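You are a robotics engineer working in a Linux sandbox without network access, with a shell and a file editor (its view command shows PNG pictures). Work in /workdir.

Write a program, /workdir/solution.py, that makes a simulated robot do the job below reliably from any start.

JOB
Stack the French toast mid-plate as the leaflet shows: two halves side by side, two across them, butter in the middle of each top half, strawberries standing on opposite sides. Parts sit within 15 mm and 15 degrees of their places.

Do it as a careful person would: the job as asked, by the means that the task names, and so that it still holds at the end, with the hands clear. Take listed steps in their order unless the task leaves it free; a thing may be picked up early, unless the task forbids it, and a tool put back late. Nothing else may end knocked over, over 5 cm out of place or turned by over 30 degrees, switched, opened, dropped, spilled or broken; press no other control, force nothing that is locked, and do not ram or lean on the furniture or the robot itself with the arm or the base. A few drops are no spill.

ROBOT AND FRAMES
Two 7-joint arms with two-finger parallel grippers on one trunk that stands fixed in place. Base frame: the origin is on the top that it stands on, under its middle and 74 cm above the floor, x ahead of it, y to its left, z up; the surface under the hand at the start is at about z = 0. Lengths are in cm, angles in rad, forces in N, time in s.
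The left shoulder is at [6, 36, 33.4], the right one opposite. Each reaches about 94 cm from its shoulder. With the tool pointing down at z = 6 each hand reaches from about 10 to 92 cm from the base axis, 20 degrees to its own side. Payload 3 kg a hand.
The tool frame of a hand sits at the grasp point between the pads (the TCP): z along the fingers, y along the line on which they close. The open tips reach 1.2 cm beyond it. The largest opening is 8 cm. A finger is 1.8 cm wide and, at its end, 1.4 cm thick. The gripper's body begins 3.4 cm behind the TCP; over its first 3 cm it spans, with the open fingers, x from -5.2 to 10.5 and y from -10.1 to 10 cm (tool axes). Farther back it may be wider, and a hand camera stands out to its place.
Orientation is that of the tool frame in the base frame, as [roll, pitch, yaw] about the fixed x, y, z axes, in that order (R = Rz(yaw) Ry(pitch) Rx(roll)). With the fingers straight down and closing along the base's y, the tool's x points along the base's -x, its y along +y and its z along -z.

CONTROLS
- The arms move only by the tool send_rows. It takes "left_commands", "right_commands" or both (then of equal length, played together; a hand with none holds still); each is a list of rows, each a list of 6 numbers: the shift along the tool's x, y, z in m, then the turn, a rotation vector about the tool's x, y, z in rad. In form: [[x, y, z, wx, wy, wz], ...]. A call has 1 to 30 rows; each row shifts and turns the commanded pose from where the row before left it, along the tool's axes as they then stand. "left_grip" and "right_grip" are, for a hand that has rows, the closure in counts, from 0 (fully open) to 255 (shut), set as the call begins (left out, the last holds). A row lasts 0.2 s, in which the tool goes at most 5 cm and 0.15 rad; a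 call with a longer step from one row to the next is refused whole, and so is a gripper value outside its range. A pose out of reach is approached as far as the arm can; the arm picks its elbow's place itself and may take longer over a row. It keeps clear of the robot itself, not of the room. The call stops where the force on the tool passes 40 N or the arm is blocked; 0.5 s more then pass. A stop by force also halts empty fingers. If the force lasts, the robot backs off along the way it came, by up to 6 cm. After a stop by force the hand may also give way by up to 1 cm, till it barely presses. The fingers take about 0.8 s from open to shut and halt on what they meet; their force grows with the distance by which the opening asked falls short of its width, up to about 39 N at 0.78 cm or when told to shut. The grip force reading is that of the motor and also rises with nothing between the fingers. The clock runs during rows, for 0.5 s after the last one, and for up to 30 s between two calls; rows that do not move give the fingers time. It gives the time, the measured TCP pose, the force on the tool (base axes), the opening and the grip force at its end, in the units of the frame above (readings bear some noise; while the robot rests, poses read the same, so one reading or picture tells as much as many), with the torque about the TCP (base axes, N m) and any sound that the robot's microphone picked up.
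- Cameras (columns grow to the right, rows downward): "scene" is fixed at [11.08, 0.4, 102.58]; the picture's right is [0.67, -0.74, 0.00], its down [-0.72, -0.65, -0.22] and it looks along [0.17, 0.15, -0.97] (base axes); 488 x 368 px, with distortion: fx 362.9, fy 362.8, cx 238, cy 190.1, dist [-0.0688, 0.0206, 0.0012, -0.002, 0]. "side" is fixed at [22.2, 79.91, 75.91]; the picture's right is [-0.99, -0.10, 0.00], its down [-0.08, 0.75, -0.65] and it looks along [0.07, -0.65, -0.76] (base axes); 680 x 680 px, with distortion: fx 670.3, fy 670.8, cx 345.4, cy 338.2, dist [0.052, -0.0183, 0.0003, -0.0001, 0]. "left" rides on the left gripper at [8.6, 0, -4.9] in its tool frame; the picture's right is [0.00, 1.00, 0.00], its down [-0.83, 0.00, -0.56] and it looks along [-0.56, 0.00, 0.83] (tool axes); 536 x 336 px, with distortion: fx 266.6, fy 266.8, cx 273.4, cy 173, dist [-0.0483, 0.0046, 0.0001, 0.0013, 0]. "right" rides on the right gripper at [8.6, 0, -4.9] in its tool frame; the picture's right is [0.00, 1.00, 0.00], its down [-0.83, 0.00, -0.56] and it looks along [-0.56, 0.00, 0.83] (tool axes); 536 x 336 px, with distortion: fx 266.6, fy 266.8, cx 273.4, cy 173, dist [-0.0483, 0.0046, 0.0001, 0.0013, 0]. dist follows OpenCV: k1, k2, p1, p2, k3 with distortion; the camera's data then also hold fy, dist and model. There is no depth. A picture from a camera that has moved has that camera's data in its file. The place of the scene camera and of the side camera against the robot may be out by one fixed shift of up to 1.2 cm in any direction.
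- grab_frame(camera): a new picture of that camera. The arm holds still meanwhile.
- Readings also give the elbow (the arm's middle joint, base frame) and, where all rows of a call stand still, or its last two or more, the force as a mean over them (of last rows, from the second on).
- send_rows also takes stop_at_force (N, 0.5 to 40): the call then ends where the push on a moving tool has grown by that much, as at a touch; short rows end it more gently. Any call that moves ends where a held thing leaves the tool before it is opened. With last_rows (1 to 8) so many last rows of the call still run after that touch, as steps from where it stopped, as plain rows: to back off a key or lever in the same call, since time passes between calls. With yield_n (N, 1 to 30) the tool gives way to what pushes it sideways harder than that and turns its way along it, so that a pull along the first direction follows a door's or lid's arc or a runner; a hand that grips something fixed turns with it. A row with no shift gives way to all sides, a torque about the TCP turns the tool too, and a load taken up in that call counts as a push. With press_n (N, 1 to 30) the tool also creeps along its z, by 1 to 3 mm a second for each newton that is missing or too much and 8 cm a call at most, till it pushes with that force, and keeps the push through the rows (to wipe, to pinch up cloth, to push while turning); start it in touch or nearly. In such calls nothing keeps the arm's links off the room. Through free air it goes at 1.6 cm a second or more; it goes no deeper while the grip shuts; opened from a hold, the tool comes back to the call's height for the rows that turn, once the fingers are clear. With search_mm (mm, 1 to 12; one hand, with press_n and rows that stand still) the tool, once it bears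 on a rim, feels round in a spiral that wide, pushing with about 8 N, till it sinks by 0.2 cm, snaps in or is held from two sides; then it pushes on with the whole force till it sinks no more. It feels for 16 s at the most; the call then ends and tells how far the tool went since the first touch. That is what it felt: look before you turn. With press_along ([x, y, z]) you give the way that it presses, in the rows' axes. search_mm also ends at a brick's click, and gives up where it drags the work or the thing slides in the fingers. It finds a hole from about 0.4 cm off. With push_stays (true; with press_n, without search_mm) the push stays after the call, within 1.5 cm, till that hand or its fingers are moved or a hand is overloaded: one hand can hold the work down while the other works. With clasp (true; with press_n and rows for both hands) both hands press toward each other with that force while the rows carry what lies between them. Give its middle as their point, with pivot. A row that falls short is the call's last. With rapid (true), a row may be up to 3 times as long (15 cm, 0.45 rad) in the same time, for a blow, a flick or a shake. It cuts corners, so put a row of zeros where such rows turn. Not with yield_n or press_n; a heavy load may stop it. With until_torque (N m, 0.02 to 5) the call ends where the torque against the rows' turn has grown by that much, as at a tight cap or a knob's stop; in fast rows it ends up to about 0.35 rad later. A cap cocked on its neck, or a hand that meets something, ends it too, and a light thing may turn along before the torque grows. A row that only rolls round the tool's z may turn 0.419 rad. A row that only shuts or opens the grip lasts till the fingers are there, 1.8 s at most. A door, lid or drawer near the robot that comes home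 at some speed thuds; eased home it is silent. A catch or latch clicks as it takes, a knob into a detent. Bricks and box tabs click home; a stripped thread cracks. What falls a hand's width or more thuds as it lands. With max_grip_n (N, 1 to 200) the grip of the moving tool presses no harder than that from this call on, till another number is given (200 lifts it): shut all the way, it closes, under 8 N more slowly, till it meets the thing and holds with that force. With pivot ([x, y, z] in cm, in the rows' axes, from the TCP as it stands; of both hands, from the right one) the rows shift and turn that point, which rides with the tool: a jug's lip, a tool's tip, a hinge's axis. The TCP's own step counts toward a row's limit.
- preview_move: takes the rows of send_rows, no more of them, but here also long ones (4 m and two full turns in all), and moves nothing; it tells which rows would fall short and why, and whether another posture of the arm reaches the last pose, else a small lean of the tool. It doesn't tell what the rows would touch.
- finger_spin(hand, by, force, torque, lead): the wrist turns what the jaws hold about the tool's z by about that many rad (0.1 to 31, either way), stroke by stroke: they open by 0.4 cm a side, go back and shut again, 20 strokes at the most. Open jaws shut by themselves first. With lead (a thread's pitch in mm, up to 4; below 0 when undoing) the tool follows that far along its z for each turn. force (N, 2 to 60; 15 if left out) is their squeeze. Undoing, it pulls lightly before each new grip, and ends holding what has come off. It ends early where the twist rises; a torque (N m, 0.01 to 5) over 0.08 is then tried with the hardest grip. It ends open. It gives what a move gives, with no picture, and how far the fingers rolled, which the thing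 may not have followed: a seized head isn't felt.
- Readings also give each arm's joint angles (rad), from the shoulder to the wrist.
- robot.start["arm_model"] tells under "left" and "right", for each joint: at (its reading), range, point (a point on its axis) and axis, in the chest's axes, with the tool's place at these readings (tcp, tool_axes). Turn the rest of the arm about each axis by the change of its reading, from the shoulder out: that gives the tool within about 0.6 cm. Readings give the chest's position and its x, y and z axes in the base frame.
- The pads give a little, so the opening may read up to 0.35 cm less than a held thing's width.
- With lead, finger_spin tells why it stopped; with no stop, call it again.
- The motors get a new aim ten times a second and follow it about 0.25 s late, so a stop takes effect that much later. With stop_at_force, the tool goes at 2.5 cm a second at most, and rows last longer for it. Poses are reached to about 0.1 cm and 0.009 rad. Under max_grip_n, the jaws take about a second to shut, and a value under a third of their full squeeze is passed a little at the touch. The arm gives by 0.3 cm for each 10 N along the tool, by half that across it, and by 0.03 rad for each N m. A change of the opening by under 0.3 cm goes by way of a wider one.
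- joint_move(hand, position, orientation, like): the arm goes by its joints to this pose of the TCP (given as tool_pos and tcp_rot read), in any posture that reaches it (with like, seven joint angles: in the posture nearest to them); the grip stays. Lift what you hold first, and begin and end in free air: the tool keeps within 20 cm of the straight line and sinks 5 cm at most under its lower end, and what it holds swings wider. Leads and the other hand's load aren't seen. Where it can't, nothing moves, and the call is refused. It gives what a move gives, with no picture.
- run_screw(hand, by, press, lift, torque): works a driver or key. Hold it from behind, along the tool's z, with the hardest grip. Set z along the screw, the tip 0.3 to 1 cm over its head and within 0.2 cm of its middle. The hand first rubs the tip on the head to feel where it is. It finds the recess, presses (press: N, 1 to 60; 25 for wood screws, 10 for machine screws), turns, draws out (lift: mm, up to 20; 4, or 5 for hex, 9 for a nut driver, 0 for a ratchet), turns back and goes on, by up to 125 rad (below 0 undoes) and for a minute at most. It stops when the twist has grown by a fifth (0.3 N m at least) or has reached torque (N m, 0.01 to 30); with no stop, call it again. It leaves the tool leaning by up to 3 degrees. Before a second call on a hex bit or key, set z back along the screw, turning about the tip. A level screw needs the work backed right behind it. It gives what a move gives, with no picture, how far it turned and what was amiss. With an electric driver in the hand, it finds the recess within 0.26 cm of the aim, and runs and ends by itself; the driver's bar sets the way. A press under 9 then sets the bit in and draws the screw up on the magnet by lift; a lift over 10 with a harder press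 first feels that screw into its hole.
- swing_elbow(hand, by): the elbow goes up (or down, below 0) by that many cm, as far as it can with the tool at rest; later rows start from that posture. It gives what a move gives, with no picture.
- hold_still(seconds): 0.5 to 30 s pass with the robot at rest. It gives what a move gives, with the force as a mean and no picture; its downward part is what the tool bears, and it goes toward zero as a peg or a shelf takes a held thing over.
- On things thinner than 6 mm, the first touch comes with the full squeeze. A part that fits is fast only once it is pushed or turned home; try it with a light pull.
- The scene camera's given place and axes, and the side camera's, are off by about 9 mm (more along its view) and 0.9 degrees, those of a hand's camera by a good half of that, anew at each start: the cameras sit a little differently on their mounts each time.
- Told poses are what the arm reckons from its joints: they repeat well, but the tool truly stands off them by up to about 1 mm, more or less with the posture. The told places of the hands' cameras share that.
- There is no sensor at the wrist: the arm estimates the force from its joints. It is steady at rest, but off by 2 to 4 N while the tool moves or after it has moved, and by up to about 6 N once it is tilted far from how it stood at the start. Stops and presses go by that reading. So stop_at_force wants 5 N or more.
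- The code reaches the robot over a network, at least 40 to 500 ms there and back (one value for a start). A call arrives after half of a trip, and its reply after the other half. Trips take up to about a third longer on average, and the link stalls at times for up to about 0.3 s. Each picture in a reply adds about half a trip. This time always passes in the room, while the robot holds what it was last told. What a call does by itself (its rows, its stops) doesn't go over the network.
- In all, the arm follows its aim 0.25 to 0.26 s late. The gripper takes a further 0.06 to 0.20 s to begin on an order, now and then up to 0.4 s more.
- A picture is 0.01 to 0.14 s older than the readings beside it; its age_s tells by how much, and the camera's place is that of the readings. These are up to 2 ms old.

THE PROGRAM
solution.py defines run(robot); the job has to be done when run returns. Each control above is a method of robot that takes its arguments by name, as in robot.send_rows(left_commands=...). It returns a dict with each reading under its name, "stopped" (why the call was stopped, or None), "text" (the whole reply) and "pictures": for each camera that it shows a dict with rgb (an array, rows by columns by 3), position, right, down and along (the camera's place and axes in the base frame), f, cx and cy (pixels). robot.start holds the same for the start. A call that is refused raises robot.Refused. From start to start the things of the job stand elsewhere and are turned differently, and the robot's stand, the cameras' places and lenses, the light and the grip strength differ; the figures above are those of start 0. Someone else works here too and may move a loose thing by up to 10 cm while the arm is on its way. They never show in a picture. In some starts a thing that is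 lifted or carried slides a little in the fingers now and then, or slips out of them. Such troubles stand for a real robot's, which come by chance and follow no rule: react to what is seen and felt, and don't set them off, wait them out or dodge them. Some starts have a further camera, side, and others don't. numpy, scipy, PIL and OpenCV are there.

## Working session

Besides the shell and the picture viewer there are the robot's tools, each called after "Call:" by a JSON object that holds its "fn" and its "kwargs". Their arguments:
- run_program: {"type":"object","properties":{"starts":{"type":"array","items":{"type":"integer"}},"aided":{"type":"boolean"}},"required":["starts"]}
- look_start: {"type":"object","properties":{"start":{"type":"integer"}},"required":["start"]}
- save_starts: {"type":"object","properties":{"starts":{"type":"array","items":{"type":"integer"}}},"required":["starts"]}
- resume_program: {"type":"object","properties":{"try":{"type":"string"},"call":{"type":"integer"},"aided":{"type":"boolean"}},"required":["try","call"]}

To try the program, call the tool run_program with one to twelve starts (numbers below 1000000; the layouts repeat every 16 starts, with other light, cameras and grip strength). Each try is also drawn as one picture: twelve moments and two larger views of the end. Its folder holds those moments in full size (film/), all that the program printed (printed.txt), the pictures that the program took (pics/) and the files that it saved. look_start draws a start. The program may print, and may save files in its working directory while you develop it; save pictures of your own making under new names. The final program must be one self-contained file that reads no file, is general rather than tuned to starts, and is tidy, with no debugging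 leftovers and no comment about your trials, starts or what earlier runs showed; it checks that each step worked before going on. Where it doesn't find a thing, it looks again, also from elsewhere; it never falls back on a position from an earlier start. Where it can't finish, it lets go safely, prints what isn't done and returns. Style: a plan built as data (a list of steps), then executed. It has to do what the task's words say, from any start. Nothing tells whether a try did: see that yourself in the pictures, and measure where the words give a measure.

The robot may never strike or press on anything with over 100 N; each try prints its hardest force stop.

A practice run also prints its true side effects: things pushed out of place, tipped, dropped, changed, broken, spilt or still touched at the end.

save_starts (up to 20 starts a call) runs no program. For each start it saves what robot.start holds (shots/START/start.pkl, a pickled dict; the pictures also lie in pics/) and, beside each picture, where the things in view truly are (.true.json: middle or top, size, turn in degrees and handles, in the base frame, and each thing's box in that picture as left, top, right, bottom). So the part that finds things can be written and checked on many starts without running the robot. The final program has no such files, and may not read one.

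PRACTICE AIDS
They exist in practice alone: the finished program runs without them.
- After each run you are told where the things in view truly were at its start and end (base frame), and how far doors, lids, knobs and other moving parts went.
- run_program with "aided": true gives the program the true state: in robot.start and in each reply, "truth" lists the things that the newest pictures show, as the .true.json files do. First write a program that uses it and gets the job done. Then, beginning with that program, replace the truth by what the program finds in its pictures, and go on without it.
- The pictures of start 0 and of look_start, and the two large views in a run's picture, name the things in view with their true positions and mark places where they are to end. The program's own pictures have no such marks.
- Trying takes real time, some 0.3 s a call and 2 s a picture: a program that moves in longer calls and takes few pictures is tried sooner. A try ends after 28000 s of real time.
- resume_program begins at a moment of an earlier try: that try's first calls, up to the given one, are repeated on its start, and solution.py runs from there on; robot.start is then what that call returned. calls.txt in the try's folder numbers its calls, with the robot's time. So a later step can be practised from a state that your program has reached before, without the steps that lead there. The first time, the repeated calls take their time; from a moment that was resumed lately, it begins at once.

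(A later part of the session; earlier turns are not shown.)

```bash
cd /workdir && cat src/p2* src/p5*
```

```text
# ---------------------------------------------------------------- the robot's shape and kinematics

CAMERA_AT = np.array([8.6, 0.0, -4.9])
CAMERA_ALONG = unit(np.array([-0.56, 0.0, 0.83]))
TIP = 1.2
FINGER_HALF_WIDTH = 0.9
WIDEST = 8.0
FINGER = np.vstack([lattice([-0.9, 0, 0.9], [0, 0.7, 1.4], [TIP]), lattice([-0.9, 0, 0.9], [0, 1.45], [0.4, -0.5]),
                    lattice([-1.0, 0, 1.0], [1.9], [-1.4]), lattice([-1.2, 0, 1.2], [2.3], [-2.4])])
HAND_BODY = np.vstack([
    lattice([-1.7, 0, 1.7], np.linspace(-9.6, 9.6, 13), [-3.4]),
    lattice([-2.3, 2.3], np.linspace(-10.1, 10.1, 11), [-4.8]),
    lattice([-2.6, 2.6], np.linspace(-10.1, 10.1, 7), [-7.5, -10.0]),
    lattice([-5.2, -4.1, -3.0], [-1.7, 0, 1.7], [-4.5]), lattice([-5.2], [-1.7, 1.7], [-6.5, -8.5]),
    *(lattice([x], [-1.3, 0, 1.3], [z]) for x, z in ((5.0, -6.3), (7.1, -5.3), (8.75, -4.2), (10.5, -6.4)))])
LINK_RADII = np.array([5.5, 6.5, 6.0, 7.0, 5.5, 5.5, 7.5, 7.0, 7.5])
# Postures with a stretched or far-swung elbow or a flipped wrist are left out.
PLAIN_JOINTS = np.array([[-2.6, -2, -1.7, 0.6, -2.0, -1, -4], [2.6, 2, 1.7, 4, 2.0, 4, 4]])
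JOINT_MARGIN = np.array([0.1, 0.15, 0.15, 0.03, 0.12, 0.08, 0.12])
JOINT_COMFORT = np.array([0.5, 0.6, 0.5, 0.15, 0.5, 0.4, 0.5])
NO_WAY = 100.0


def finger_points(gap):
    """Points of both fingers in the tool frame, for any array of openings."""
    one = FINGER + np.asarray(gap, float)[..., None, None] / 2 * Y
    return np.concatenate([one, one * [1, -1, 1]], -2)


def hand_points(p, R, gap):
    fingers = finger_points(np.broadcast_to(gap, len(p)))
    local = np.concatenate([fingers, np.broadcast_to(HAND_BODY, (len(p), *HAND_BODY.shape))], 1)
    return p[:, None] + local @ inverse(R)


def angle_about(axis, u, v):
    return np.arctan2(np.cross(u, v) @ axis, dot(u, v) - (u @ axis) * (v @ axis))


def two_turns(a, b, u, v):
    """Both pairs of angles about the axes a and b that take u to v, on a new first axis; NaN where there is none."""
    ab, av, bu = a @ b, v @ a, u @ b
    along_a, along_b = (ab * bu - av) / (ab * ab - 1), (ab * av - bu) / (ab * ab - 1)
    rest = (dot(u, u) - along_a ** 2 - along_b ** 2 - 2 * along_a * along_b * ab) / (1 - ab * ab)
    across = np.sqrt(np.where(rest >= 0, rest, np.nan))
    middle = along_a[..., None] * a + along_b[..., None] * b + np.stack([across, -across])[..., None] * np.cross(a, b)
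    return angle_about(a, middle, v), angle_about(b, u, middle)


class Arm:
    """Kinematics of one arm from the robot's own model; all methods work on arrays of poses or postures."""

    def __init__(self, start, hand):
        model = start["arm_model"][hand]
        chest, axes = np.array(start["chest position"]), np.array(start["chest axes"])
        self.at = np.array(model["at"])
        self.low, self.high = np.clip(np.array(model["range"]).T, *PLAIN_JOINTS)
        self.points = chest + np.array(model["point"]) @ axes
        self.axes = unit(np.array(model["axis"]) @ axes)
        self.tcp = chest + np.array(model["tcp"]) @ axes
        self.tool = Rotation.from_matrix((np.array(model["tool_axes"]) @ axes).T).as_matrix()
        self.base = self.points[0, :2]

    def frames(self, q):
        """Tool position and orientation, and a point and the axis of each joint."""
        R, t = np.tile(np.eye(3), (len(q), 1, 1)), np.zeros((len(q), 3))
        points, axes = [], []
        for point, axis, angle in zip(self.points, self.axes, (q - self.at).T):
            points.append(R @ point + t)
            axes.append(R @ axis)
            R = R @ spin(axis, angle)
            t = points[-1] - R @ point
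        return R @ self.tcp + t, R @ self.tool, np.stack(points, 1), np.stack(axes, 1)

    def link_balls(self, q):
        """Centres of balls of LINK_RADII that cover the arm from the hand to the elbow."""
        p, R, points, axes = self.frames(q)
        back, elbow, wrist = -R[:, :, 2], points[:, 3], points[:, 4]
        return np.stack([p + 13 * back, p + 18 * back, p + 25 * back, wrist, wrist + 6 * axes[:, 5],
                         wrist - 6 * axes[:, 5], 0.7 * wrist + 0.3 * elbow, 0.4 * wrist + 0.6 * elbow, elbow], 1)

    def strain(self, q):
        """Cost of postures: it grows near the joints' ends and with a swung elbow, and leaps beyond the ends."""
        margin = np.minimum(q - self.low, self.high - q)
        cost = (np.maximum(1 - margin / JOINT_COMFORT, 0) ** 2).sum(-1) + 0.6 * q[..., 2] ** 2 + 0.08 * q[..., 4] ** 2
        return np.nan_to_num(cost + NO_WAY * (margin < JOINT_MARGIN).any(-1), nan=np.inf)

    def postures(self, p, R):
        """The easiest posture for each tool pose and its cost, from a coarse and a fine sweep of the last joint."""
        q, _ = self.solve(p, R, np.linspace(self.low[6] + 0.15, self.high[6] - 0.15, 30))
        return self.solve(p, R, q[:, 6:] + np.linspace(-0.12, 0.12, 9))

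    def solve(self, p, R, last_joint):
        """Closed-form inverse kinematics: the easiest posture among those with the given values of the last joint."""
        a, shoulder, elbow, wrist = self.axes, self.points[0], self.points[3], self.points[4]
        last = last_joint - self.at[6]
        whole = (R @ self.tool.T)[:, None]
        six = whole @ spin(a[6], -last)
        reach = p[:, None] + whole @ (self.points[6] - self.tcp) + six @ (wrist - self.points[6]) - shoulder
        fore, upper = wrist - elbow, shoulder - elbow
        cosine = (fore @ fore + upper @ upper - dot(reach, reach)) / (2 * np.linalg.norm(fore) * np.linalg.norm(upper))
        folded = angle_about(a[3], fore, upper)
        fourth = folded - np.sign(folded) * np.arccos(np.where(np.abs(cosine) <= 1, cosine, np.nan))
        fifth, sixth = two_turns(a[4], a[5], -apply(inverse(six), reach), spin(a[3], -fourth) @ upper - fore)
        three = six @ spin(a[5], -sixth) @ spin(a[4], -fifth) @ spin(a[3], -fourth)
        first, second = two_turns(a[0], a[1], a[2], three @ a[2])
        third = angle_about(a[2], a[1], spin(a[1], -second) @ spin(a[0], -first) @ three @ a[1])
        q = self.at + np.stack(np.broadcast_arrays(first, second, third, fourth, fifth, sixth, last), -1)
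        middle = (self.low + self.high) / 2
        q = (q - middle + np.pi) % (2 * np.pi) - np.pi + middle
        cost = self.strain(q) + np.maximum(12 - reach[..., 2] - shoulder[2], 0) ** 2
        q, cost = np.moveaxis(q, 2, 0).reshape(len(p), -1, 7), np.moveaxis(cost, 2, 0).reshape(len(p), -1)
        best = np.arange(len(p)), cost.argmin(1)
        return np.nan_to_num(q[best]), cost[best]

    def follow(self, q, ps, Rs):
        """Postures along a row of close tool poses, moving the joints as little as will do; None where one ends."""
        q, postures = np.array([q], float), []
        for p, R in zip(ps, Rs):
            for _ in range(2):
                at, facing, points, axes = (item[0] for item in self.frames(q))
                error = np.concatenate([(p - at) / 30, to_vector(R @ facing.T)])
                jacobian = np.hstack([np.cross(axes, at - points) / 30, axes]).T
                q = q + jacobian.T @ np.linalg.solve(jacobian @ jacobian.T + 1e-4 * np.eye(6), error)
            if np.linalg.norm(error) > 0.03 or self.strain(q)[0] >= NO_WAY:
                return None
            postures.append(q[0])
        return np.array(postures)


def densify(poses, step=2.5, angle=0.12):
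    """Poses along straight lines through the given ones, no further apart than step and angle; without the first."""
    ps, Rs = [], []
    for (p, R), (p_next, R_next) in zip(poses, poses[1:]):
        swing = to_vector(R.T @ R_next)
        count = int(np.ceil(max(np.linalg.norm(p_next - p) / step, np.linalg.norm(swing) / angle, 1e-3)))
        share = np.arange(1, count + 1)[:, None] / count
        ps.append(p + share * (p_next - p))
        Rs.append(R @ from_vector(share * swing))
    return np.concatenate(ps), np.concatenate(Rs)


# ---------------------------------------------------------------- choosing grasps, paths and viewpoints

TIP_ROOM = 0.25    # between the fingertips and the floor
SET_DOWN = 0.08    # between a part and the floor as it is let go
LIFT = 2.5         # how far the hand goes straight up from a part
LET_GO = 0.6       # by how much the fingers open then
WAIST = {TOAST: np.zeros(3), BUTTER: np.zeros(3), BERRY: -0.8 * UP}
SETTLES = {TOAST: 30, BUTTER: 36, BERRY: 27}  # degrees of tilt from which a part comes to rest the right way up
AWKWARD = 3.0      # cost of a grasp from which less usual ones are considered
PAD = lattice(np.linspace(-0.75, 0.75, 6), [0], np.linspace(-0.45, 1.05, 6))
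FINGER_ENDS = np.tile(FINGER[:, 2] > -1, 2)
LEANS = np.array([-42, -38, -34, -30, -24, -16, -8, 0, 8, 16, 24, 32, 39, 45, 50, 54, 58, 62])


def shifted(pose, by):
    return pose[0] + by, pose[1]


def pressure(room, ample, least, weight=1.0):
    """Cost of having less than ample room, summed over the first axis; no way with less than the least."""
    return weight * (np.maximum(1 - room / ample, 0) ** 2).sum(0) + NO_WAY * (room < least).any(0)


def crowding(scene, p, R, gap):
    """Cost of hand poses by how near the fingers and the hand's body come to things."""
    rows, fingers = scene.clearances(hand_points(p, R, gap)), 2 * len(FINGER)
    return pressure(rows[..., :fingers].min(-1), 0.7, 0.12) + pressure(rows[..., fingers:].min(-1), 1.5, 0.27, 1.5)


def effort(scene, arm, p, R, cost, lifts=(0.0, LIFT + 0.5)):
    """Adds the strain on the arm at these poses and above them; also gives the postures at the last lift."""
    stretch = np.maximum(np.linalg.norm(p[:, :2] - arm.base, axis=1) - 55, 0) / 20
    crossing = np.clip(-0.1 * np.sign(arm.base[1]) * p[:, 1] - 0.4, 0, 1.5) * np.clip(2.6 - 0.1 * p[:, 0], 0, 1)
    cost = cost + 0.3 * stretch ** 2 + 0.8 * crossing + 0.15 * (arm is not scene.working)
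    strikes = np.zeros(len(p))
    for at, facing in (pose for balked, pose in scene.balks if balked is arm):
        away, askew = dot(p - at, p - at), turn_size(R @ facing.T) ** 2
        cost += 2.5 * np.exp(-away / 18 ** 2 - askew)
        strikes += 1.0 * (away + 600 * askew < 2.25) + (away + 20 * askew < 0.06)
    cost += NO_WAY * (strikes > 1)
    postures = np.zeros((len(p), 7))
    for lift in lifts:
        open_ = np.flatnonzero(cost < NO_WAY)
        if len(open_):
            postures[open_], strain = arm.postures(p[open_] + lift * UP, R[open_])
            cost[open_] += strain / len(lifts) + NO_WAY * (strain >= NO_WAY)
            cost[open_] += pressure(scene.link_clearance(arm, postures[open_])[None], 3.0, 0.0, 0.8)
    return cost, postures


def passable(scene, arm, q, poses, gap, load=np.zeros((0, 3)), room=1.0):
    """The posture after going through these poses with this much room, or as much as both ends have; else None."""
    ps, Rs = densify(poses, step=1.5)
    ps, Rs = np.vstack([poses[0][0], ps]), np.concatenate([poses[0][1][None], Rs])
    points = np.concatenate([hand_points(ps, Rs, gap), ps[:, None] + load @ inverse(Rs)], 1)
    rooms = scene.clearances(points).min(-1)
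    if (rooms < np.minimum(np.minimum(rooms[:, :1], rooms[:, -1:]) - 0.15, room)).any():
        return None
    qs = arm.follow(q, *densify(poses))
    if qs is None:
        return None
    links = scene.link_clearance(arm, qs)
    return qs[-1] if links.min() >= min(links[0] - 0.3, 0.3) else None


def routes(arm, start, goal, q_start, q_goal):
    """Ways between two poses: the straight one, and the curve that evenly moving joints would give."""
    yield [goal]
    share = np.linspace(0, 1, int(np.abs(q_goal - q_start).max() / 0.25) + 3)[1:-1]
    ps, Rs, *_ = arm.frames(q_start + share[:, None] * (q_goal - q_start))
    ps[:, 2] = start[0][2] + share * (goal[0][2] - start[0][2])
    yield [*zip(ps, Rs), goal]


def raised(scene, arm, pose, height):
    """The pose lifted to this height, and aside if the arm or the hand needs that; with its posture."""
    outward = unit(np.append(pose[0][:2] - arm.base, 0))
    aside = np.vstack([np.array([0, 2, 4, 7, 11, -4])[:, None] * outward, 2 * X, 4 * X, -4 * X])
    ps = pose[0] + max(height - pose[0][2], 0) * UP + aside
    Rs = np.tile(pose[1], (len(ps), 1, 1))
    cost = crowding(scene, ps, Rs, WIDEST) + 0.06 * np.linalg.norm((ps - pose[0])[:, :2], axis=1)
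    cost, postures = effort(scene, arm, ps, Rs, cost, lifts=(0.0,))
    return (ps[cost.argmin()], pose[1]), postures[cost.argmin()]


def row_ways(scene, arm, start, q, goal, posture, gap):
    """Clear paths for an empty hand that end in about as good a posture as this, the lowest first."""
    for height in (0, 13, 19, 26):
        (up, q_up), (over, q_over) = (raised(scene, arm, pose, height) if pose[0][2] < height else (pose, joints)
                                      for pose, joints in ((start, q), (goal, posture)))
        for way in routes(arm, up, over, q_up, q_over):
            end = passable(scene, arm, q, [start, up, *way, goal], gap, room=2.0)
            if end is not None and arm.strain(end) < arm.strain(posture) + 0.5 and abs(end[6] - posture[6]) < 1.2:
                yield [up, *way, goal]


def swing_ways(scene, arm, start, goal):
    """Poses and postures high over the table, from the start to the goal, between which the joints may move freely."""
    hub = np.array([33, 0.8 * arm.base[1], 0]), tool_turn(0)
    for height in (18, 25, 33):
        for poses in ((start, goal), (start, hub, goal)):
            stops = [raised(scene, arm, pose, height) for pose in poses]
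            qs = np.concatenate([np.linspace(a[1], b[1], 25) for a, b in zip(stops, stops[1:])])
            if np.delete(scene.clearances(hand_points(*arm.frames(qs)[:2], WIDEST)), 1, 0).min() > 5.0:
                yield stops


@dataclass
class Grasp:
    hand: str
    p: np.ndarray
    R: np.ndarray
    lean: float
    gap: float    # the opening on the way down
    width: float  # of the part between the fingers
    aside: float  # how far the closing fingers slide the part, along their line
    cost: float

    @property
    def pose(self):
        return self.p, self.R


def closing_yaws(part):
    """Yaws of the tool at which level fingers would meet the part squarely, each with a cost for how askew."""
    if part.kind is BERRY and part.upright:
        return [(yaw, 0.0) for yaw in range(0, 360, 15)]
    if part.kind is BERRY:
        across = np.degrees(np.arctan2(part.R[1, 2], part.R[0, 2]))
        return [(across + side + off, 0.025 * abs(off)) for side in (0, 180) for off in (-30, -12, 0, 12, 30)]
    axes = [part.R[:, 1]] if part.kind is TOAST and abs(part.R[2, 1]) < 0.7 else part.R.T[1 * (part.kind is TOAST):]
    sides = [(90, 0.0), (270, 0.0)] + [(135, 1.5), (315, 1.5)] * (part.kind is BUTTER and bool(part.upright))
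    return [(np.degrees(np.arctan2(axis[1], axis[0])) + side, 2 * abs(axis[2]) + cost)
            for axis in axes if abs(axis[2]) < 0.7 for side, cost in sides]


def grasps(scene, arms, part):
    """The ways to take hold of a part, best first: about its middle or, if that is hard, by an edge or off-centre."""
< truncated lines 281-282 >
..., shifts, [0], [1.7, 1.0]))
    if part.kind is not TOAST and min([grasp.cost for grasp in found] + [NO_WAY]) > AWKWARD:
        steps, asides = np.arange(0, 1.3, 0.17), [0] if part.kind is BERRY else [0, -1, 1, -2.2, 2.2]
        found += grasps_with(scene, arms, part, lattice(steps, steps, asides, [1.0]))
    return sorted(found, key=lambda grasp: grasp.cost)


def grasps_with(scene, arms, part, offsets):
    """Grasps of all yaws and leans at these offsets: upward, toward the hand, along the closing line, and the play."""
    yaws = np.array(closing_yaws(part))
    which, lean, offset = lattice(range(len(yaws)), LEANS, range(len(offsets))).T
    (yaw, askew), (lift, shift, aside, play) = yaws[which.astype(int)].T, offsets[offset.astype(int)].T
    R = tool_turn(yaw, lean)
    backward = np.where(lean < 0, -1, 1)[:, None] * np.cross(R[:, :, 1], UP)
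    p = part.p + part.R @ WAIST[part.kind] + shift[:, None] * backward - 0.6 * R[:, :, 2]
    tips = (p[:, None] + FINGER @ inverse(R))[..., 2].min(1)
    rise = np.maximum(part.bottom + TIP_ROOM - tips, 0) + lift
    p = p + rise[:, None] * UP
    depths = -part.distance(p[:, None] + PAD @ inverse(R)) - 0.9 * (part.kind is BERRY)
    touch = np.clip(0.5 + depths / 0.3, 0, 1).mean(1)
    p = p + aside[:, None] * R[:, :, 1]
    width = np.ptp(R[:, :, 1] @ part.points().T, axis=1)
    gap = np.minimum(width + play + 2 * np.abs(aside), WIDEST)
    cost = askew + 1.2 * rise ** 2 + 0.5 * (lean / 45) ** 2 + 0.4 * np.abs(shift) + 0.5 * np.abs(aside)
    cost += pressure(touch[None], 0.5, 0.1, 6) + NO_WAY * (rise + tips > part.points()[:, 2].max() - 0.65)
    open_ = cost < NO_WAY
    cost[open_] += NO_WAY * (scene.clearances(p[open_, None] + HAND_BODY[::-8] @ inverse(R[open_])).min((0, 2)) < 0.2)
    open_ = cost < NO_WAY
    cost[open_] += crowding(scene, p[open_], R[open_], gap[open_])
    sliding = (cost < NO_WAY) & (aside != 0)
    cost[sliding] += NO_WAY * (crowding(scene.without(part), p[sliding], R[sliding], width[sliding]) >= NO_WAY)
    cost[np.argsort(cost)[900:]] = NO_WAY
    costs = {hand: effort(scene, arm, p, R, cost)[0] for hand, arm in arms.items()}
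    return [Grasp(hand, p[i], R[i], lean[i], gap[i], width[i], aside[i], costs[hand][i])
            for hand in arms for i in np.flatnonzero(costs[hand] < NO_WAY)]


def in_tool(part, grasp):
    """The part's pose in the tool frame, once it is held."""
    return Thing(part.kind, (part.p - grasp.p) @ grasp.R + grasp.aside * Y, grasp.R.T @ part.R)


def tilts_when_held(held, R):
    cosine = (R @ held.R)[..., 2, 2]
    return np.degrees(np.arccos(np.clip(cosine if held.kind is BERRY else np.abs(cosine), -1, 1)))


def resting_spots(scene, arm, part):
    """Free level spots for setting a part down on the way, on the table, the board or the pan; with their costs."""
    radius = part.kind.size[0] / 2 + 0.9
    ring = rings([(radius, 0)], 12)
    spots = lattice(np.arange(14, 40, 1.5), np.arange(-64, 56, 1.5), [0])
    reach = np.linalg.norm(spots[:, :2] - arm.base, axis=1)
    cost = 0.025 * np.linalg.norm(spots - part.p, axis=1) + (np.maximum(np.abs(reach - 46) - 10, 0) / 12) ** 2
    for other in scene.all(PLATE, *PARTS):
        room = np.linalg.norm((spots - other.p)[:, :2], axis=1) - other.kind.size[0] / 2 - radius
        cost += pressure(room[None], 4.0, 0.5)
    cost += pressure(scene.clearances(spots + 3 * UP)[1:2], 17.0, 6.0, 2)
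    for pan in scene.all(PAN):
        cost += np.linalg.norm((spots - pan.p)[:, :2], axis=1) < PAN.size[0] / 2
    chosen = []
    for i in np.argsort(cost):
        if cost[i] < NO_WAY and len(chosen) < 14 and all(np.linalg.norm((spots[i] - p)[:2]) > 4 for p, _ in chosen):
            floors = [max(scene.floors(point, reach=0)) for point in spots[i] + ring]
            if np.ptp(floors) < 0.05 and floors[0] < 1.5 and (floors[0] or scene.clutter_distance(spots[i]) > radius + 1):
                chosen.append((spots[i] + floors[0] * UP, cost[i]))
    return chosen


def releases(scene, arm, part, grasp, spots, turns, cost):
    """Tool poses that set the held part down with its middle over each spot (on its floor); with their costs."""
    held = in_tool(part, grasp)
    lowest = (held.points() @ inverse(turns))[..., 2].min(1)
    tips = (FINGER @ inverse(turns))[..., 2].min(1)
    height = np.maximum(SET_DOWN - lowest, 0.8 * TIP_ROOM - tips)
    p = spots - (turns @ held.p) * [1, 1, 0] + height[:, None] * UP
    cost = cost + crowding(scene, p, turns, grasp.width + LET_GO) + 3 * (height + lowest - SET_DOWN) ** 2
    body = p[:, None] + held.points()[::3] @ inverse(turns)
    body[..., 2] = np.maximum(body[..., 2], spots[:, None, 2] + 0.5)
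    cost += NO_WAY * (scene.clearances(body).min((0, 2)) < 0.05)
    cost[np.argsort(cost)[250:]] = NO_WAY
    cost += 0.04 * turn_size(turns @ grasp.R.T)
    cost = effort(scene, arm, p, turns, cost)[0]
    best = best_of_each([i for i in np.argsort(cost)[:60] if cost[i] < NO_WAY], lambda i: tuple(spots[i]), 3)
    return [(grasp.cost + cost[i], grasp, (p[i], turns[i])) for i in best]


def best_of_each(options, key, count):
    """The first few options of each sort."""
    seen, chosen = Counter(), []
    for option in options:
        seen[key(option)] += 1
        if seen[key(option)] <= count:
            chosen.append(option)
    return chosen


def direct_options(scene, arms, part, choices, spots, yaw):
    """Grasps and releases that take an upright part to one of these spots, the first by preference."""
    which, more = lattice(range(len(spots)), np.arange(0, 360, part.kind.symmetry or 15)).T
    options = []
    for grasp in best_of_each(choices, lambda grasp: (grasp.hand, grasp.lean), 2):
        if part.kind is BERRY or abs(grasp.R[:, 1] @ part.R[:, 2]) < 0.5:
            turns = turn(UP, yaw - part.yaw + more) @ grasp.R
            options += releases(scene, arms[grasp.hand], part, grasp, spots[which.astype(int)], turns, 1.0 * which)
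    return options


def staging_options(scene, arms, part, choices, righting):
    """Grasps and releases that take a part to a free spot, either righting it or leaving it as it lies."""
    def leans(grasp):
        if not righting:
            return [(grasp.lean, 0.0)]
        tilts = tilts_when_held(in_tool(part, grasp), tool_turn(0, LEANS))
        return [(lean, 2.5 * (tilt / SETTLES[part.kind]) ** 3) for lean, tilt in zip(LEANS, tilts)
                if tilt <= SETTLES[part.kind]]

    def promise(grasp):
        return grasp.cost + min(cost + 0.1 * max(-30 - lean, lean - 48, 0) for lean, cost in leans(grasp))

    spots = {hand: resting_spots(scene, arm, part) for hand, arm in arms.items()}
    useful = sorted((grasp for grasp in choices if leans(grasp) and spots[grasp.hand]), key=promise)
    options = []
    for grasp in best_of_each(best_of_each(useful, lambda g: (g.hand, g.lean), 1), lambda g: g.hand, 4):
        ways = [(spot, yaw, lean, spot_cost + lean_cost) for spot, spot_cost in spots[grasp.hand]
                for yaw in range(0, 360, 30) for lean, lean_cost in sorted(leans(grasp), key=lambda item: abs(item[0]))[:4]]
        places, yaws, tips, costs = map(np.array, zip(*ways))
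        options += releases(scene, arms[grasp.hand], part, grasp, places, tool_turn(yaws, tips), costs)
    return options


@dataclass
class Move:
    """One move of a part, by carrying it or by pushing it."""
    part: Thing
    hand: str
    gap: float
    hover: tuple
    posture: np.ndarray  # at the hover
    path: list           # from the first touch of the part to the last
    result: Thing        # the part after it
    width: float = None  # between the fingers; None for a push


def way_in(scene, arm, pose, gap):
    """A pose above this one, its posture, and the posture after coming down from there (None if blocked)."""
    hover, posture = raised(scene, arm, pose, pose[0][2] + 7.5)
    return hover, posture, passable(scene, arm, posture, [hover, shifted(pose, LIFT * UP), pose], gap)


def connect(scene, arm, part, grasp, release):
    """The move with the lowest clear path from a grasp to a release, or None."""
    rest, held = scene.without(part), in_tool(part, grasp)
    load = held.points()[::2]
    hover, posture, q = way_in(scene, arm, grasp.pose, grasp.gap)
    if q is None:
        return None
    result = Thing(part.kind, release[0] + release[1] @ held.p, release[1] @ held.R)
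    result.R = result.at_rest()
    result.p[2] += rest.floors(result.p)[-1] - result.bottom
    for height in (4.5, 6.0, 7.5, 9.0, 11.0, 14.0):
        if height < max(grasp.p[2], release[0][2]) + LIFT:
            continue
        lifted, over = shifted(grasp.pose, LIFT * UP), shifted(release, LIFT * UP)
        (start, q_start), (goal, q_goal) = (raised(rest, arm, pose, height) for pose in (lifted, over))
        for way in routes(arm, start, goal, q_start, q_goal):
            path = [grasp.pose, lifted, start, *way, over, release]
            ends = np.array([p + np.vstack([load, HAND_BODY]) @ R.T for p, R in (start, goal)])
            if np.delete(rest.clearances(ends), [1, 3], 0).min() > 1.3 and all(
                    passable(rest, arm, at, poses, grasp.width, load, room) is not None
                    for at, poses, room in ((q_start, [start, *way], 1.3), (q, path, 0.2))):
                return Move(part, grasp.hand, grasp.gap, hover, posture, path, result, grasp.width)
    return None


def carries(scene, arms, part, options, alike):
    """The best of these options that have a clear path, with no more than so many to the same place."""
    options = best_of_each(sorted(options, key=lambda option: option[0]), lambda o: tuple(o[2][0] // 3), alike)
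    moves = (connect(scene, arms[grasp.hand], part, grasp, release) for _, grasp, release in options[:14])
    return filter(None, moves)


def pushes(scene, arms, part, goal, direction):
    """Moves that slide a part along a direction till it lies as the goal does: with both fingers, or one's back."""
    rest, across = scene.without(part), np.cross(UP, direction)
    quarter, lean = lattice(range(4), LEANS).T
    R = tool_turn(np.degrees(np.arctan2(direction[1], direction[0])) + 90 * quarter, lean)
    gap = np.where(quarter % 2, 0, np.clip(np.ptp(goal.points() @ across) - 3.6, 0, 5))
    ends = finger_points(gap)[:, FINGER_ENDS] @ inverse(R)
    middle = (part.p * [1, 1, 0] - (ends @ across).mean(1)[:, None] * across
              + (part.bottom + 0.45 - ends[..., 2].min(1))[:, None] * UP)
    start, end = (middle + (((thing.points() - part.p) @ direction).min() - (ends @ direction).max(1) - run_up)[:, None]
                  * direction for thing, run_up in ((part, 0.8), (goal, 0)))
    cost = crowding(scene, start, R, gap) + crowding(rest, end, R, gap) + (lean / 20) ** 2 + 2 * (quarter % 2)
    cost += NO_WAY * (R[:, :, 2] @ direction < -0.01)
    costs = {hand: effort(scene, arm, end, R, cost)[0] for hand, arm in arms.items()}
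    for cost, hand, i in sorted((cost, hand, i) for hand in arms for i, cost in enumerate(costs[hand]))[:10]:
        path = [(start[i], R[i]), (end[i], R[i])]
        hover, posture, q = way_in(scene, arms[hand], path[0], gap[i])
        if cost < NO_WAY and q is not None and passable(rest, arms[hand], q, path, gap[i], room=0.15) is not None:
            yield Move(part, hand, gap[i], hover, posture, path, goal)


def shoves(scene, arms, part):
    """Pushes that slide a part into the open."""
    rest = scene.without(part)
    sides = [unit(axis * [1, 1, 0]) for axis in part.R.T if abs(axis[2]) < 0.7]
    for length in (3.0, 5.0, 7.5):
        for direction in sides + [-side for side in sides]:
            body = part.points() + np.linspace(0, length, 8)[:, None, None] * direction
            body[..., 2] = np.maximum(body[..., 2], part.bottom + 0.4)
            rooms = rest.clearances(body).min(-1)
            if (rooms > np.minimum(rooms[:, :1] - 0.1, 0.2)).all():
                goal = Thing(part.kind, part.p + length * direction, part.R)
                yield from islice(pushes(scene, arms, part, goal, direction), 1)


def advances(scene, arms, part, spots, yaw):
    """Moves that bring a part to one of the spots or, if it is not upright, right it."""
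    choices, rest = grasps(scene, arms, part), scene.without(part)
    if part.upright:
        return carries(scene, arms, part, direct_options(rest, arms, part, choices, spots, yaw), 14)
    return carries(scene, arms, part, staging_options(rest, arms, part, choices, righting=True), 3)


def stagings(scene, arms, part):
    """Moves that take a part, as it lies, to a free spot."""
    return carries(scene, arms, part, staging_options(scene.without(part), arms, part, grasps(scene, arms, part), False), 1)


def detours(scene, arms, part, spots, yaw, loose):
    """Moves of a part, or of a loose one in its way, after which it can be advanced, or picked up if it now cannot."""
    def freed(scene, part):
        return any(advances(scene, arms, part, spots, yaw)) or stuck and any(stagings(scene, arms, part))

    stuck = not any(stagings(scene, arms, part))
    near = (other for other in loose if other is not part and np.linalg.norm(other.p - [part.p, spots[0]], axis=1).min() < 16)
    blockers = (other for other in near if freed(scene.without(other), part))
    for move in chain(islice(stagings(scene, arms, part), 5), shoves(scene, arms, part),
                      chain.from_iterable(islice(stagings(scene, arms, other), 8) for other in blockers)):
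        after = replace(scene, things=[move.result if thing is move.part else thing for thing in scene.things])
        if freed(after, move.result if move.part is part else part):
            yield move


def viewpoints(scene, arms, joints, target, distance, earlier):
    """Hands, tool poses and postures that show a point from about this far, unlike the earlier views; the best first."""
    yaw, lean, aside, far = lattice(range(0, 360, 20), [0, 12, 23, 34], [-0.33, 0, 0.33], [1.0, 1.3]).T
    R = tool_turn(yaw, lean)
    sight = (distance * far)[:, None] * apply(R, unit(CAMERA_ALONG + aside[:, None] * Y))
    p = target - sight - R @ CAMERA_AT
    line = target + 1.5 * UP - np.linspace(0.1, 1, 10)[:, None, None] * sight
    cost = 1.5 * (far - 1) + 0.3 * np.abs(aside) + 4.0 * (1 + unit(sight)[:, 2])
    cost += 2.0 * (scene.clearances(line).min((0, 1)) < 1.0)
    cost += pressure(scene.clearances(hand_points(p, R, WIDEST)).min(-1), 5.0, 2.5)
    for view in earlier:
        cost += 3.0 * np.maximum(1 - np.linalg.norm(unit(sight) - unit(target - view.p), axis=1) / 0.7, 0)
    found = []
    for hand in joints:
        costs, postures = effort(scene, arms[hand], p, R, cost, lifts=(0.0,))
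        costs += 0.2 * np.linalg.norm(postures - joints[hand], axis=1) + 0.6 * (arms[hand] is not scene.working)
        found += [(costs[i], hand, (p[i], R[i]), postures[i]) for i in np.argsort(costs)[:6] if costs[i] < NO_WAY]
    return [way[1:] for way in sorted(found, key=lambda way: way[0])]
```

```bash
cd /workdir && cat src/p6* src/p7*
```

```text
# ---------------------------------------------------------------- moving

SQUEEZE = 4.0  # N; well under what dents soft food


class Trouble(Exception):
    """A move did not go as planned."""


class Hands:
    """The robot's controls, in terms of tool poses (position, rotation matrix)."""

    def __init__(self, robot):
        self.robot = robot
        self.reading = robot.start
        self.arms = {hand: Arm(robot.start, hand) for hand in HANDS}
        self.aim = {hand: self.pose(hand) for hand in HANDS}
        self.cameras = {hand: Camera() for hand in HANDS}
        self.shut = set()  # the hands that were closed on a part

    def pose(self, hand):
        turned = Rotation.from_euler("xyz", self.reading[f"{hand}_tcp_rot"]).as_matrix()
        return np.array(self.reading[f"{hand}_tool_pos"]), turned

    def joints(self, hand):
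        return np.array(self.reading[f"{hand}_joint angles"])

    def gap(self, hand):
        return self.reading[f"{hand}_finger_gap"]

    def squeeze(self, hand):
        return self.reading[f"{hand}_grip_force"]

    def rows(self, hand, poses, step, angle):
        start = self.aim[hand]
        ps, Rs = densify([start, *poses], step, angle)
        before_p, before_R = np.vstack([start[0], ps[:-1]]), np.concatenate([start[1][None], Rs[:-1]])
        return np.hstack([apply(inverse(before_R), ps - before_p) / 100, to_vector(inverse(before_R) @ Rs)]).tolist()

    def reaches(self, hand, poses):
        """Whether the robot expects to get through these poses from where the hand is."""
        for step, angle in ((4, 0.25), (8, 0.5), (20, 1.0), (400, 4.0)):
            rows = self.rows(hand, poses, step, angle)
            if len(rows) <= 30:
                break
        try:
            answer = self.robot.preview_move(**{f"{hand}_commands": rows})["text"]
        except self.robot.Refused:
            return False
        if "no clear posture" in answer:
            raise Trouble(f"the {hand} hand cannot get there in any way")
        return "fall short" not in answer

    def arrive(self, hand, goal):
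        """Takes the measured pose as the start of the next move, so that errors do not add up."""
        way, stopped = np.linalg.norm(goal[0] - self.aim[hand][0]), self.reading["stopped"]
        if stopped and hand in self.shut:
            self.wait()
        p, R = self.aim[hand] = self.pose(hand)
        if stopped:
            raise Trouble(stopped)
        if np.linalg.norm(p - goal[0]) > 0.5 + 0.02 * way or turn_size(R.T @ goal[1]) > 0.05:
            raise Trouble(f"the {hand} hand fell short")

    def move(self, hand, poses, step=3.5, angle=0.13, **options):
        rows = self.rows(hand, poses, step, angle)
        if np.abs(rows).max() < 1e-5:
            return
        for first in range(0, len(rows), 30):
            self.reading = self.robot.send_rows(**{f"{hand}_commands": rows[first:first + 30]}, **options)
            if self.reading["stopped"]:
                break
        self.arrive(hand, poses[-1])

    def swing(self, hand, pose, posture):
        """Goes by the joints, to end in this posture; false if the robot finds no way."""
        try:
            self.reading = self.robot.joint_move(hand=hand, position=pose[0].tolist(), like=posture.tolist(),
                                                 orientation=Rotation.from_matrix(pose[1]).as_euler("xyz").tolist())
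        except self.robot.Refused:
            return False
        self.arrive(hand, pose)
        return True

    def grip(self, hand, gap):
        order = {f"{hand}_commands": [[0.0] * 6], f"{hand}_grip": int(round(255 * (1 - np.clip(gap / WIDEST, 0, 1))))}
        self.reading = self.robot.send_rows(**order, max_grip_n=SQUEEZE)
        if self.reading["stopped"]:
            self.wait()
            self.aim[hand] = self.pose(hand)

    def wait(self):
        """Gives the fingers time to come to rest."""
        self.reading = self.robot.hold_still(seconds=1.5)

    def pinch(self, hand, width):
        self.grip(hand, 0)
        self.shut.add(hand)
        if self.gap(hand) > width + 0.5:
            raise Trouble("the fingers met something wider than the part")
        if self.gap(hand) < width - 0.7:
            raise Trouble("the fingers closed on too little")

    def holding(self, hand):
        return hand in self.shut and self.gap(hand) > 1.0

    def let_go(self, hand):
        self.grip(hand, self.gap(hand) + LET_GO)
        self.shut.discard(hand)

    def lower(self, hand, pose, step, force):
        """Comes gently to a pose, or as near as it can before it touches; gives the distance left."""
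        for _ in range(2):
            try:
                self.move(hand, [pose], step=step, stop_at_force=force)
            except Trouble:
                pass
            left = np.linalg.norm(self.aim[hand][0] - pose[0])
            if left < 0.25:
                break
        return left

    def look(self, hand):
        picture = self.robot.grab_frame(camera=hand)["pictures"][hand]
        return View(picture, self.cameras[hand], self.pose(hand), self.gap(hand))
# ---------------------------------------------------------------- skills

PARKING = {"left": (np.array([32.0, 62, 34]), tool_turn(45)), "right": (np.array([32.0, -62, 34]), tool_turn(-45))}
LOOKOUTS = [("left", 42, 35, 0), ("left", 14, 35, 0), ("right", -18, 35, 0), ("right", -48, 35, 0)]  # hand, y, z, yaw
MORE_LOOKOUTS = [("right", -62, 24, -60), ("right", -36, 22, 90), ("right", -10, 24, 60), ("left", -14, 24, -90),
                 ("left", 10, 24, -60), ("left", 36, 22, -90), ("left", 60, 24, 60)]
FINGER_ROOM = np.array([0.95, 1.4])  # how far outside its place a toast half is set down, to leave room for a finger
GOOD_ENOUGH = (1.2, 12)              # cm and degrees


@dataclass(frozen=True)
class Place:
    """Where a part is to end, from the middle of the plate."""
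    name: str
    kind: Kind
    x: float
    y: float
    floor: float
    yaw: float = 0


class Job:
    """What the steps of the plan are made of: getting about, looking, and moving parts."""

    def __init__(self, robot):
        self.hands = Hands(robot)
        self.arms = self.hands.arms
        self.scene = Scene([arm.base for arm in self.arms.values()])
        self.parked = set()
        self.finished = set()    # steps that have been seen to hold
        self.tries = Counter()   # of each step
        self.misses = Counter()  # of each part
        self.alarm = 0 * UP      # where a part last seemed to have left its place
        self.sharp = set()       # things seen from close by since the last move of a part

    # getting about

    def travel(self, hand, goal, posture):
        """Takes an empty hand to a pose and posture, once the other one is out of its way."""
        for other in set(HANDS) - {hand} - self.parked:
            self.park(other)
        self.parked.discard(hand)
        self.scene.working = self.arms[hand]
        try:
            self.go(hand, goal, posture)
        except Trouble:
            self.scene.balks.append((self.arms[hand], goal))
            raise

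    def go(self, hand, goal, posture):
        hands, arm = self.hands, self.arms[hand]
        for way in islice(row_ways(self.scene, arm, hands.aim[hand], hands.joints(hand), goal, posture, hands.gap(hand)), 3):
            if hands.reaches(hand, way):
                return hands.move(hand, way)
        for (up, _), *stops in islice(swing_ways(self.scene, arm, hands.aim[hand], goal), 3):
            hands.move(hand, [up])
            if all(hands.swing(hand, *stop) for stop in stops):
                return hands.move(hand, [goal])
        raise Trouble(f"no clear way for the {hand} hand")

    def park(self, hand):
        p, R = PARKING[hand]
        self.go(hand, (p, R), self.arms[hand].postures(p[None], R[None])[0][0])
        self.parked.add(hand)

    def withdraw(self, hand):
        """Lifts a hand away from whatever it is at."""
        pose = self.hands.aim[hand]
        self.hands.move(hand, [shifted(pose, LIFT * UP)], step=0.8)
        self.hands.move(hand, [raised(self.scene, self.arms[hand], pose, pose[0][2] + 7.5)[0]], step=2.0)

    def recover(self):
        """Lets go and gets the hands off the table after a move has gone wrong."""
        for hand in set(HANDS) - self.parked:
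            with suppress(Trouble):
                if hand in self.hands.shut:
                    self.hands.let_go(hand)
                if self.hands.aim[hand][0][2] < 9:
                    self.withdraw(hand)

    def clear_hands(self):
        for hand in set(HANDS) - self.parked:
            with suppress(Trouble):
                self.park(hand)

    # looking

    def look(self, hand, wide=True):
        """A picture from where the hand is, as a rule with the fingers well out of the way."""
        if wide and self.hands.gap(hand) < WIDEST - 0.5:
            self.hands.grip(hand, WIDEST)
        view = self.hands.look(hand)
        view.note_backgrounds(self.scene)
        return view

    def views_from(self, lookouts):
        for hand, y, z, yaw in lookouts:
            p, R = np.array([32.0, y, z]), tool_turn(yaw, 25)
            with suppress(Trouble):
                self.travel(hand, (p, R), self.arms[hand].postures(p[None], R[None])[0][0])
                yield self.look(hand)

    def views_of(self, target, distance, count, hands=HANDS, earlier=()):
        """The earlier pictures and so many more of a point, all from different sides."""
        views = list(earlier)
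        for _ in range(count):
            joints = {hand: self.hands.joints(hand) for hand in hands}
            for hand, pose, posture in viewpoints(self.scene, self.arms, joints, target, distance, views):
                with suppress(Trouble):
                    self.travel(hand, pose, posture)
                    views.append(self.look(hand))
                    break
        return views

    def search(self, kind, wanted):
        """Looks over the table from one place after another, till the wanted thing is known."""
        for view in self.views_from(LOOKOUTS + MORE_LOOKOUTS):
            self.observe([view])
            if wanted():
                return
        raise Trouble(f"no {kind.name} in sight")

    def observe(self, views, focus=()):
        """Updates the scene; if the plate has been moved, what lay on it is expected to have gone along."""
        before = {plate: plate.p for plate in self.scene.all(PLATE)}
        update(self.scene, views, focus, GROUND)
        for plate, was in before.items():
            for part in self.scene.all(*PARTS) if np.linalg.norm(plate.p - was) > 0.6 else []:
                if np.linalg.norm((part.p - was)[:2]) < PLATE.size[0] / 2:
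                    part.p, part.views = part.p + plate.p - was, []
        update(self.scene, views, focus, PARTS)

    def surprise(self, part, views):
        return Matcher(views, self.scene.without(part), part.kind).surprise(part)

    def inspect(self, part):
        """Looks closely at a part and at what is loose around it; and again, from further off, if it seems amiss."""
        views = self.views_of(part.p, 23 if part.kind is TOAST else 19, 2)
        if self.surprise(part, views) > ODD:
            views = self.views_of(part.p, 28, 2, earlier=views)
        focus = {part} | {other for other in self.loose() + self.scene.all(BOARD) if other.distance(part.p) < 6}
        self.observe(views, focus)
        self.sharp |= {thing for thing in focus if sum(in_sight(thing, view) for view in views) > 1} | {part}

    # where things stand

    def spot(self, place):
        return self.scene.all(PLATE)[0].p * [1, 1, 0] + [place.x, place.y, place.floor]

    def occupant(self, place, within):
        """The part that is upright at a place, within so many cm and degrees; or None."""
        for part in self.scene.all(place.kind):
            period = place.kind.symmetry
            askew = abs((part.yaw - place.yaw + period / 2) % period - period / 2) if period else 0
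            off = part.p - self.spot(place) - place.kind.size[2] / 2 * UP
            if part.upright and abs(off[2]) < 0.6 and np.linalg.norm(off[:2]) < within[0] and askew < within[1]:
                return part
        return None

    def holds(self, step):
        """Whether a step is done. One that was done before, or was tried often, need not be so exact."""
        if step.place is None:
            return step in self.finished
        lenient = step in self.finished or self.tries[step] >= 3
        return bool(self.occupant(step.place, np.maximum(step.within, GOOD_ENOUGH) if lenient else step.within))

    def loose(self):
        placed = [self.occupant(step.place, np.maximum(step.within, GOOD_ENOUGH)) for step in self.finished
                  if step.act is Job.put and self.holds(step)]
        return [part for part in self.scene.all(*PARTS) if part not in placed]

    # moving parts

    def perform(self, options):
        """Makes the best move that the arm can do, and looks at the outcome; options gives the moves, best first."""
        for _ in range(5):
            move = next(options(), None)
            if move is None:
                break
            if move.part not in self.sharp:
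                return self.inspect(move.part)
            if view := self.get_ready(move):
                return self.make(move, view)
        self.sharp.clear()
        raise Trouble("no way to get at the part")

    def get_ready(self, move):
        """Brings the hand over the part and sets its opening; gives its view there, or None if the robot would balk."""
        hands, hand, path = self.hands, move.hand, [shifted(move.path[0], LIFT * UP), *move.path]
        doubtful = path[1]
        with suppress(Trouble):
            self.travel(hand, move.hover, move.posture)
            view = self.look(hand)
            hands.grip(hand, move.gap)
            if hands.reaches(hand, path[:2]):
                doubtful = path[-1]
                if hands.reaches(hand, path):
                    return view
        self.scene.balks.append((self.arms[hand], doubtful))
        return None

    def make(self, move, view):
        self.sharp.clear()
        self.finished.discard(PLAN[-1])
        self.confirm(move.part, view)
        self.hands.move(move.hand, [shifted(move.path[0], LIFT * UP)], step=2.0)
        self.confirm(move.part, self.look(move.hand, wide=False))
        if self.hands.lower(move.hand, move.path[0], 0.3, 7) > 0.35:
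            raise Trouble("the fingers met something on the way down")
        if move.width:
            self.carry(move)
        else:
            self.push(move)
        self.withdraw(move.hand)
        self.inspect(move.result)

    def confirm(self, part, view):
        """Makes sure that a part is still in place, unless a closer look has already refuted such a doubt."""
        if self.surprise(part, [view]) > DENIED and np.linalg.norm(part.p - self.alarm) > 0.4:
            self.alarm = part.p
            raise Trouble(f"the {part.kind.name} does not seem to be where it was")

    def push(self, move):
        self.hands.lower(move.hand, move.path[1], 0.25, 6)
        self.scene.things[self.scene.things.index(move.part)] = move.result
        start, end = move.path
        self.hands.move(move.hand, [shifted(self.hands.aim[move.hand], 0.5 * unit(start[0] - end[0]))], step=0.5)

    def carry(self, move):
        """Takes a part along its path and lets go; where the way is blocked, it goes back to where it lay."""
        hands, hand = self.hands, move.hand
        hands.pinch(hand, move.width)
        self.scene.things.remove(move.part)
        try:
            self.deliver(hand, move.path[1:])
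            self.scene.things.append(move.result)
        except Trouble:
            if hands.holding(hand):
                ps, Rs = densify(move.path)
                reached = np.argmin(np.linalg.norm(ps - hands.aim[hand][0], axis=1) + 9 * turn_size(Rs @ hands.aim[hand][1].T))
                self.deliver(hand, [*zip(ps[:reached][::-1], Rs[:reached][::-1]), move.path[0]])
                self.scene.things.append(move.part)
            else:
                lost = hands.aim[hand][0]
                hands.let_go(hand)
                self.withdraw(hand)
                self.observe(self.views_of(lost * [1, 1, 0] + 2 * UP, 30, 2))
            raise

    def deliver(self, hand, path):
        hands = self.hands
        hands.move(hand, [*path[:-1], shifted(path[-1], LIFT * UP)], step=2.2, angle=0.11)
        if not hands.holding(hand):
            raise Trouble("the part slipped out of the fingers")
        if hands.lower(hand, path[-1], 0.18, 6) > 1.1:
            raise Trouble("something is under the part")
        hands.let_go(hand)

    # the steps

    def look_around(self, _):
        """Finds the things, and checks both hand cameras on the plate."""
        hands, scene = self.hands, self.scene
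        for hand in HANDS:
            p, R = hands.aim[hand]
            hands.move(hand, [(np.array([min(p[0], 40), p[1], max(p[2], 34)]), R)])
        survey = list(self.views_from(LOOKOUTS))
        update(scene, survey, kinds=[PLATE, PAN])
        if not scene.all(PLATE):
            self.search(PLATE, lambda: scene.all(PLATE))
        plate = scene.all(PLATE)[0]
        for hand in reversed(HANDS):
            views = self.views_of(plate.p, 30, 3, [hand]) + [view for view in survey if view.camera is hands.cameras[hand]]
            calibrate(hands.cameras[hand], [view for view in views if in_sight(plate, view)], plate)
            for view in views:
                view.refresh()
        update(scene, survey, scene.all(PAN))
        map_clutter(scene, survey)
        self.finished.add(PLAN[0])

    def put(self, place):
        """One move toward having a part at this place: to the place itself if that can be done."""
        def free():
            return [part for part in self.loose() if part.kind is place.kind]

        def bother(part):
            away = np.linalg.norm(part.p - spot)
            grasp_cost = min([grasp.cost for grasp in grasps(self.scene, self.arms, part)] + [8])
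            return grasp_cost + 2 * (not part.upright) + 0.02 * away - 4 * (away < 11) + 1.5 * self.misses[part]

        if not free():
            self.search(place.kind, free)
        spot = self.spot(place)
        part = min(free(), key=bother)
        if part not in self.sharp:
            self.inspect(part)
            if part not in free():
                return
        outward = unit(np.array([place.x, place.y, 0.0]))
        spots = self.spot(place) + (FINGER_ROOM if place.kind is TOAST else np.zeros(1))[:, None] * outward
        self.misses[part] += 1
        self.perform(lambda: chain(advances(self.scene, self.arms, part, spots, place.yaw),
                                   detours(self.scene, self.arms, part, spots, place.yaw, self.loose())))

    def close_up(self, place):
        """Pushes a toast half the rest of the way to its place."""
        part = self.occupant(place, SET_OUT)
        if part not in self.sharp:
            self.inspect(part)
            if part is not self.occupant(place, SET_OUT):
                return
        R, way = turn(UP, place.yaw), self.spot(place) - part.p
        sides = sorted((sign * R[:, axis] for axis in (0, 1) for sign in (1, -1)), key=lambda side: -side @ way)
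        self.perform(lambda: chain.from_iterable(
            pushes(self.scene, self.arms, part, Thing(TOAST, part.p + max(side @ way, 0) * side, R), side)
            for side in sides if side @ way > -0.2))

    def check(self, _):
        """Looks at the whole plate once more."""
        plate = self.scene.all(PLATE)[0]
        self.observe(self.views_of(plate.p + 2 * UP, 29, 2), [plate, *self.scene.all(BUTTER, BERRY)])
        self.finished.add(PLAN[-1])


# ---------------------------------------------------------------- the plan

@dataclass(frozen=True)
class Step:
    title: str
    act: Callable
    place: Place = None
    within: tuple = None  # cm and degrees off its place within which the part counts as there
    limit: int = 9        # of tries


NEAR_HALF = Place("near bottom half", TOAST, -2.7, 0, 0.5, yaw=90)
FAR_HALF = Place("far bottom half", TOAST, 2.7, 0, 0.5, yaw=90)
RIGHT_HALF = Place("right top half", TOAST, 0, -2.7, 2.7)
LEFT_HALF = Place("left top half", TOAST, 0, 2.7, 2.7)
RIGHT_BUTTER = Place("right butter", BUTTER, 0, -2.7, 4.9)
LEFT_BUTTER = Place("left butter", BUTTER, 0, 2.7, 4.9)
RIGHT_BERRY = Place("right strawberry", BERRY, 0, -7.8, 0.5)
LEFT_BERRY = Place("left strawberry", BERRY, 0, 7.8, 0.5)
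SET_OUT, PUSHED_HOME, SET_DOWN_WELL = (2.3, 20), (0.5, 5), (0.9, 9)

PLAN = [
    Step("look over the table", Job.look_around, limit=3),
    Step("set down the near bottom half", Job.put, NEAR_HALF, SET_OUT),
    Step("set down the far bottom half", Job.put, FAR_HALF, SET_OUT),
    Step("push the near bottom half home", Job.close_up, NEAR_HALF, PUSHED_HOME),
    Step("push the far bottom half home", Job.close_up, FAR_HALF, PUSHED_HOME),
    Step("set down the right top half", Job.put, RIGHT_HALF, SET_OUT),
    Step("set down the left top half", Job.put, LEFT_HALF, SET_OUT),
    Step("push the right top half home", Job.close_up, RIGHT_HALF, PUSHED_HOME),
    Step("push the left top half home", Job.close_up, LEFT_HALF, PUSHED_HOME),
    Step("lay butter on the right top half", Job.put, RIGHT_BUTTER, SET_DOWN_WELL, limit=14),
    Step("lay butter on the left top half", Job.put, LEFT_BUTTER, SET_DOWN_WELL, limit=14),
    Step("stand a strawberry on the right", Job.put, RIGHT_BERRY, SET_DOWN_WELL, limit=14),
    Step("stand a strawberry on the left", Job.put, LEFT_BERRY, SET_DOWN_WELL, limit=14),
    Step("check the finished plate", Job.check, limit=5),
]


def next_step(job):
    """The first step that does not hold; those before it are noted as finished."""
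    for step in PLAN:
        if not job.holds(step):
            return step
        job.finished.add(step)
    return None


def run(robot):
    job = Job(robot)
    while (step := next_step(job)) and job.tries[step] < step.limit:
        job.tries[step] += 1
        try:
            step.act(job, step.place)
        except (Trouble, robot.Refused) as trouble:
            print(f"Setback in the step '{step.title}': {trouble}")
            job.recover()
    job.clear_hands()
    if step:
        print("Not done: " + "; ".join(later.title for later in PLAN[PLAN.index(step):]))
    else:
        print("The French toast is stacked.")
```

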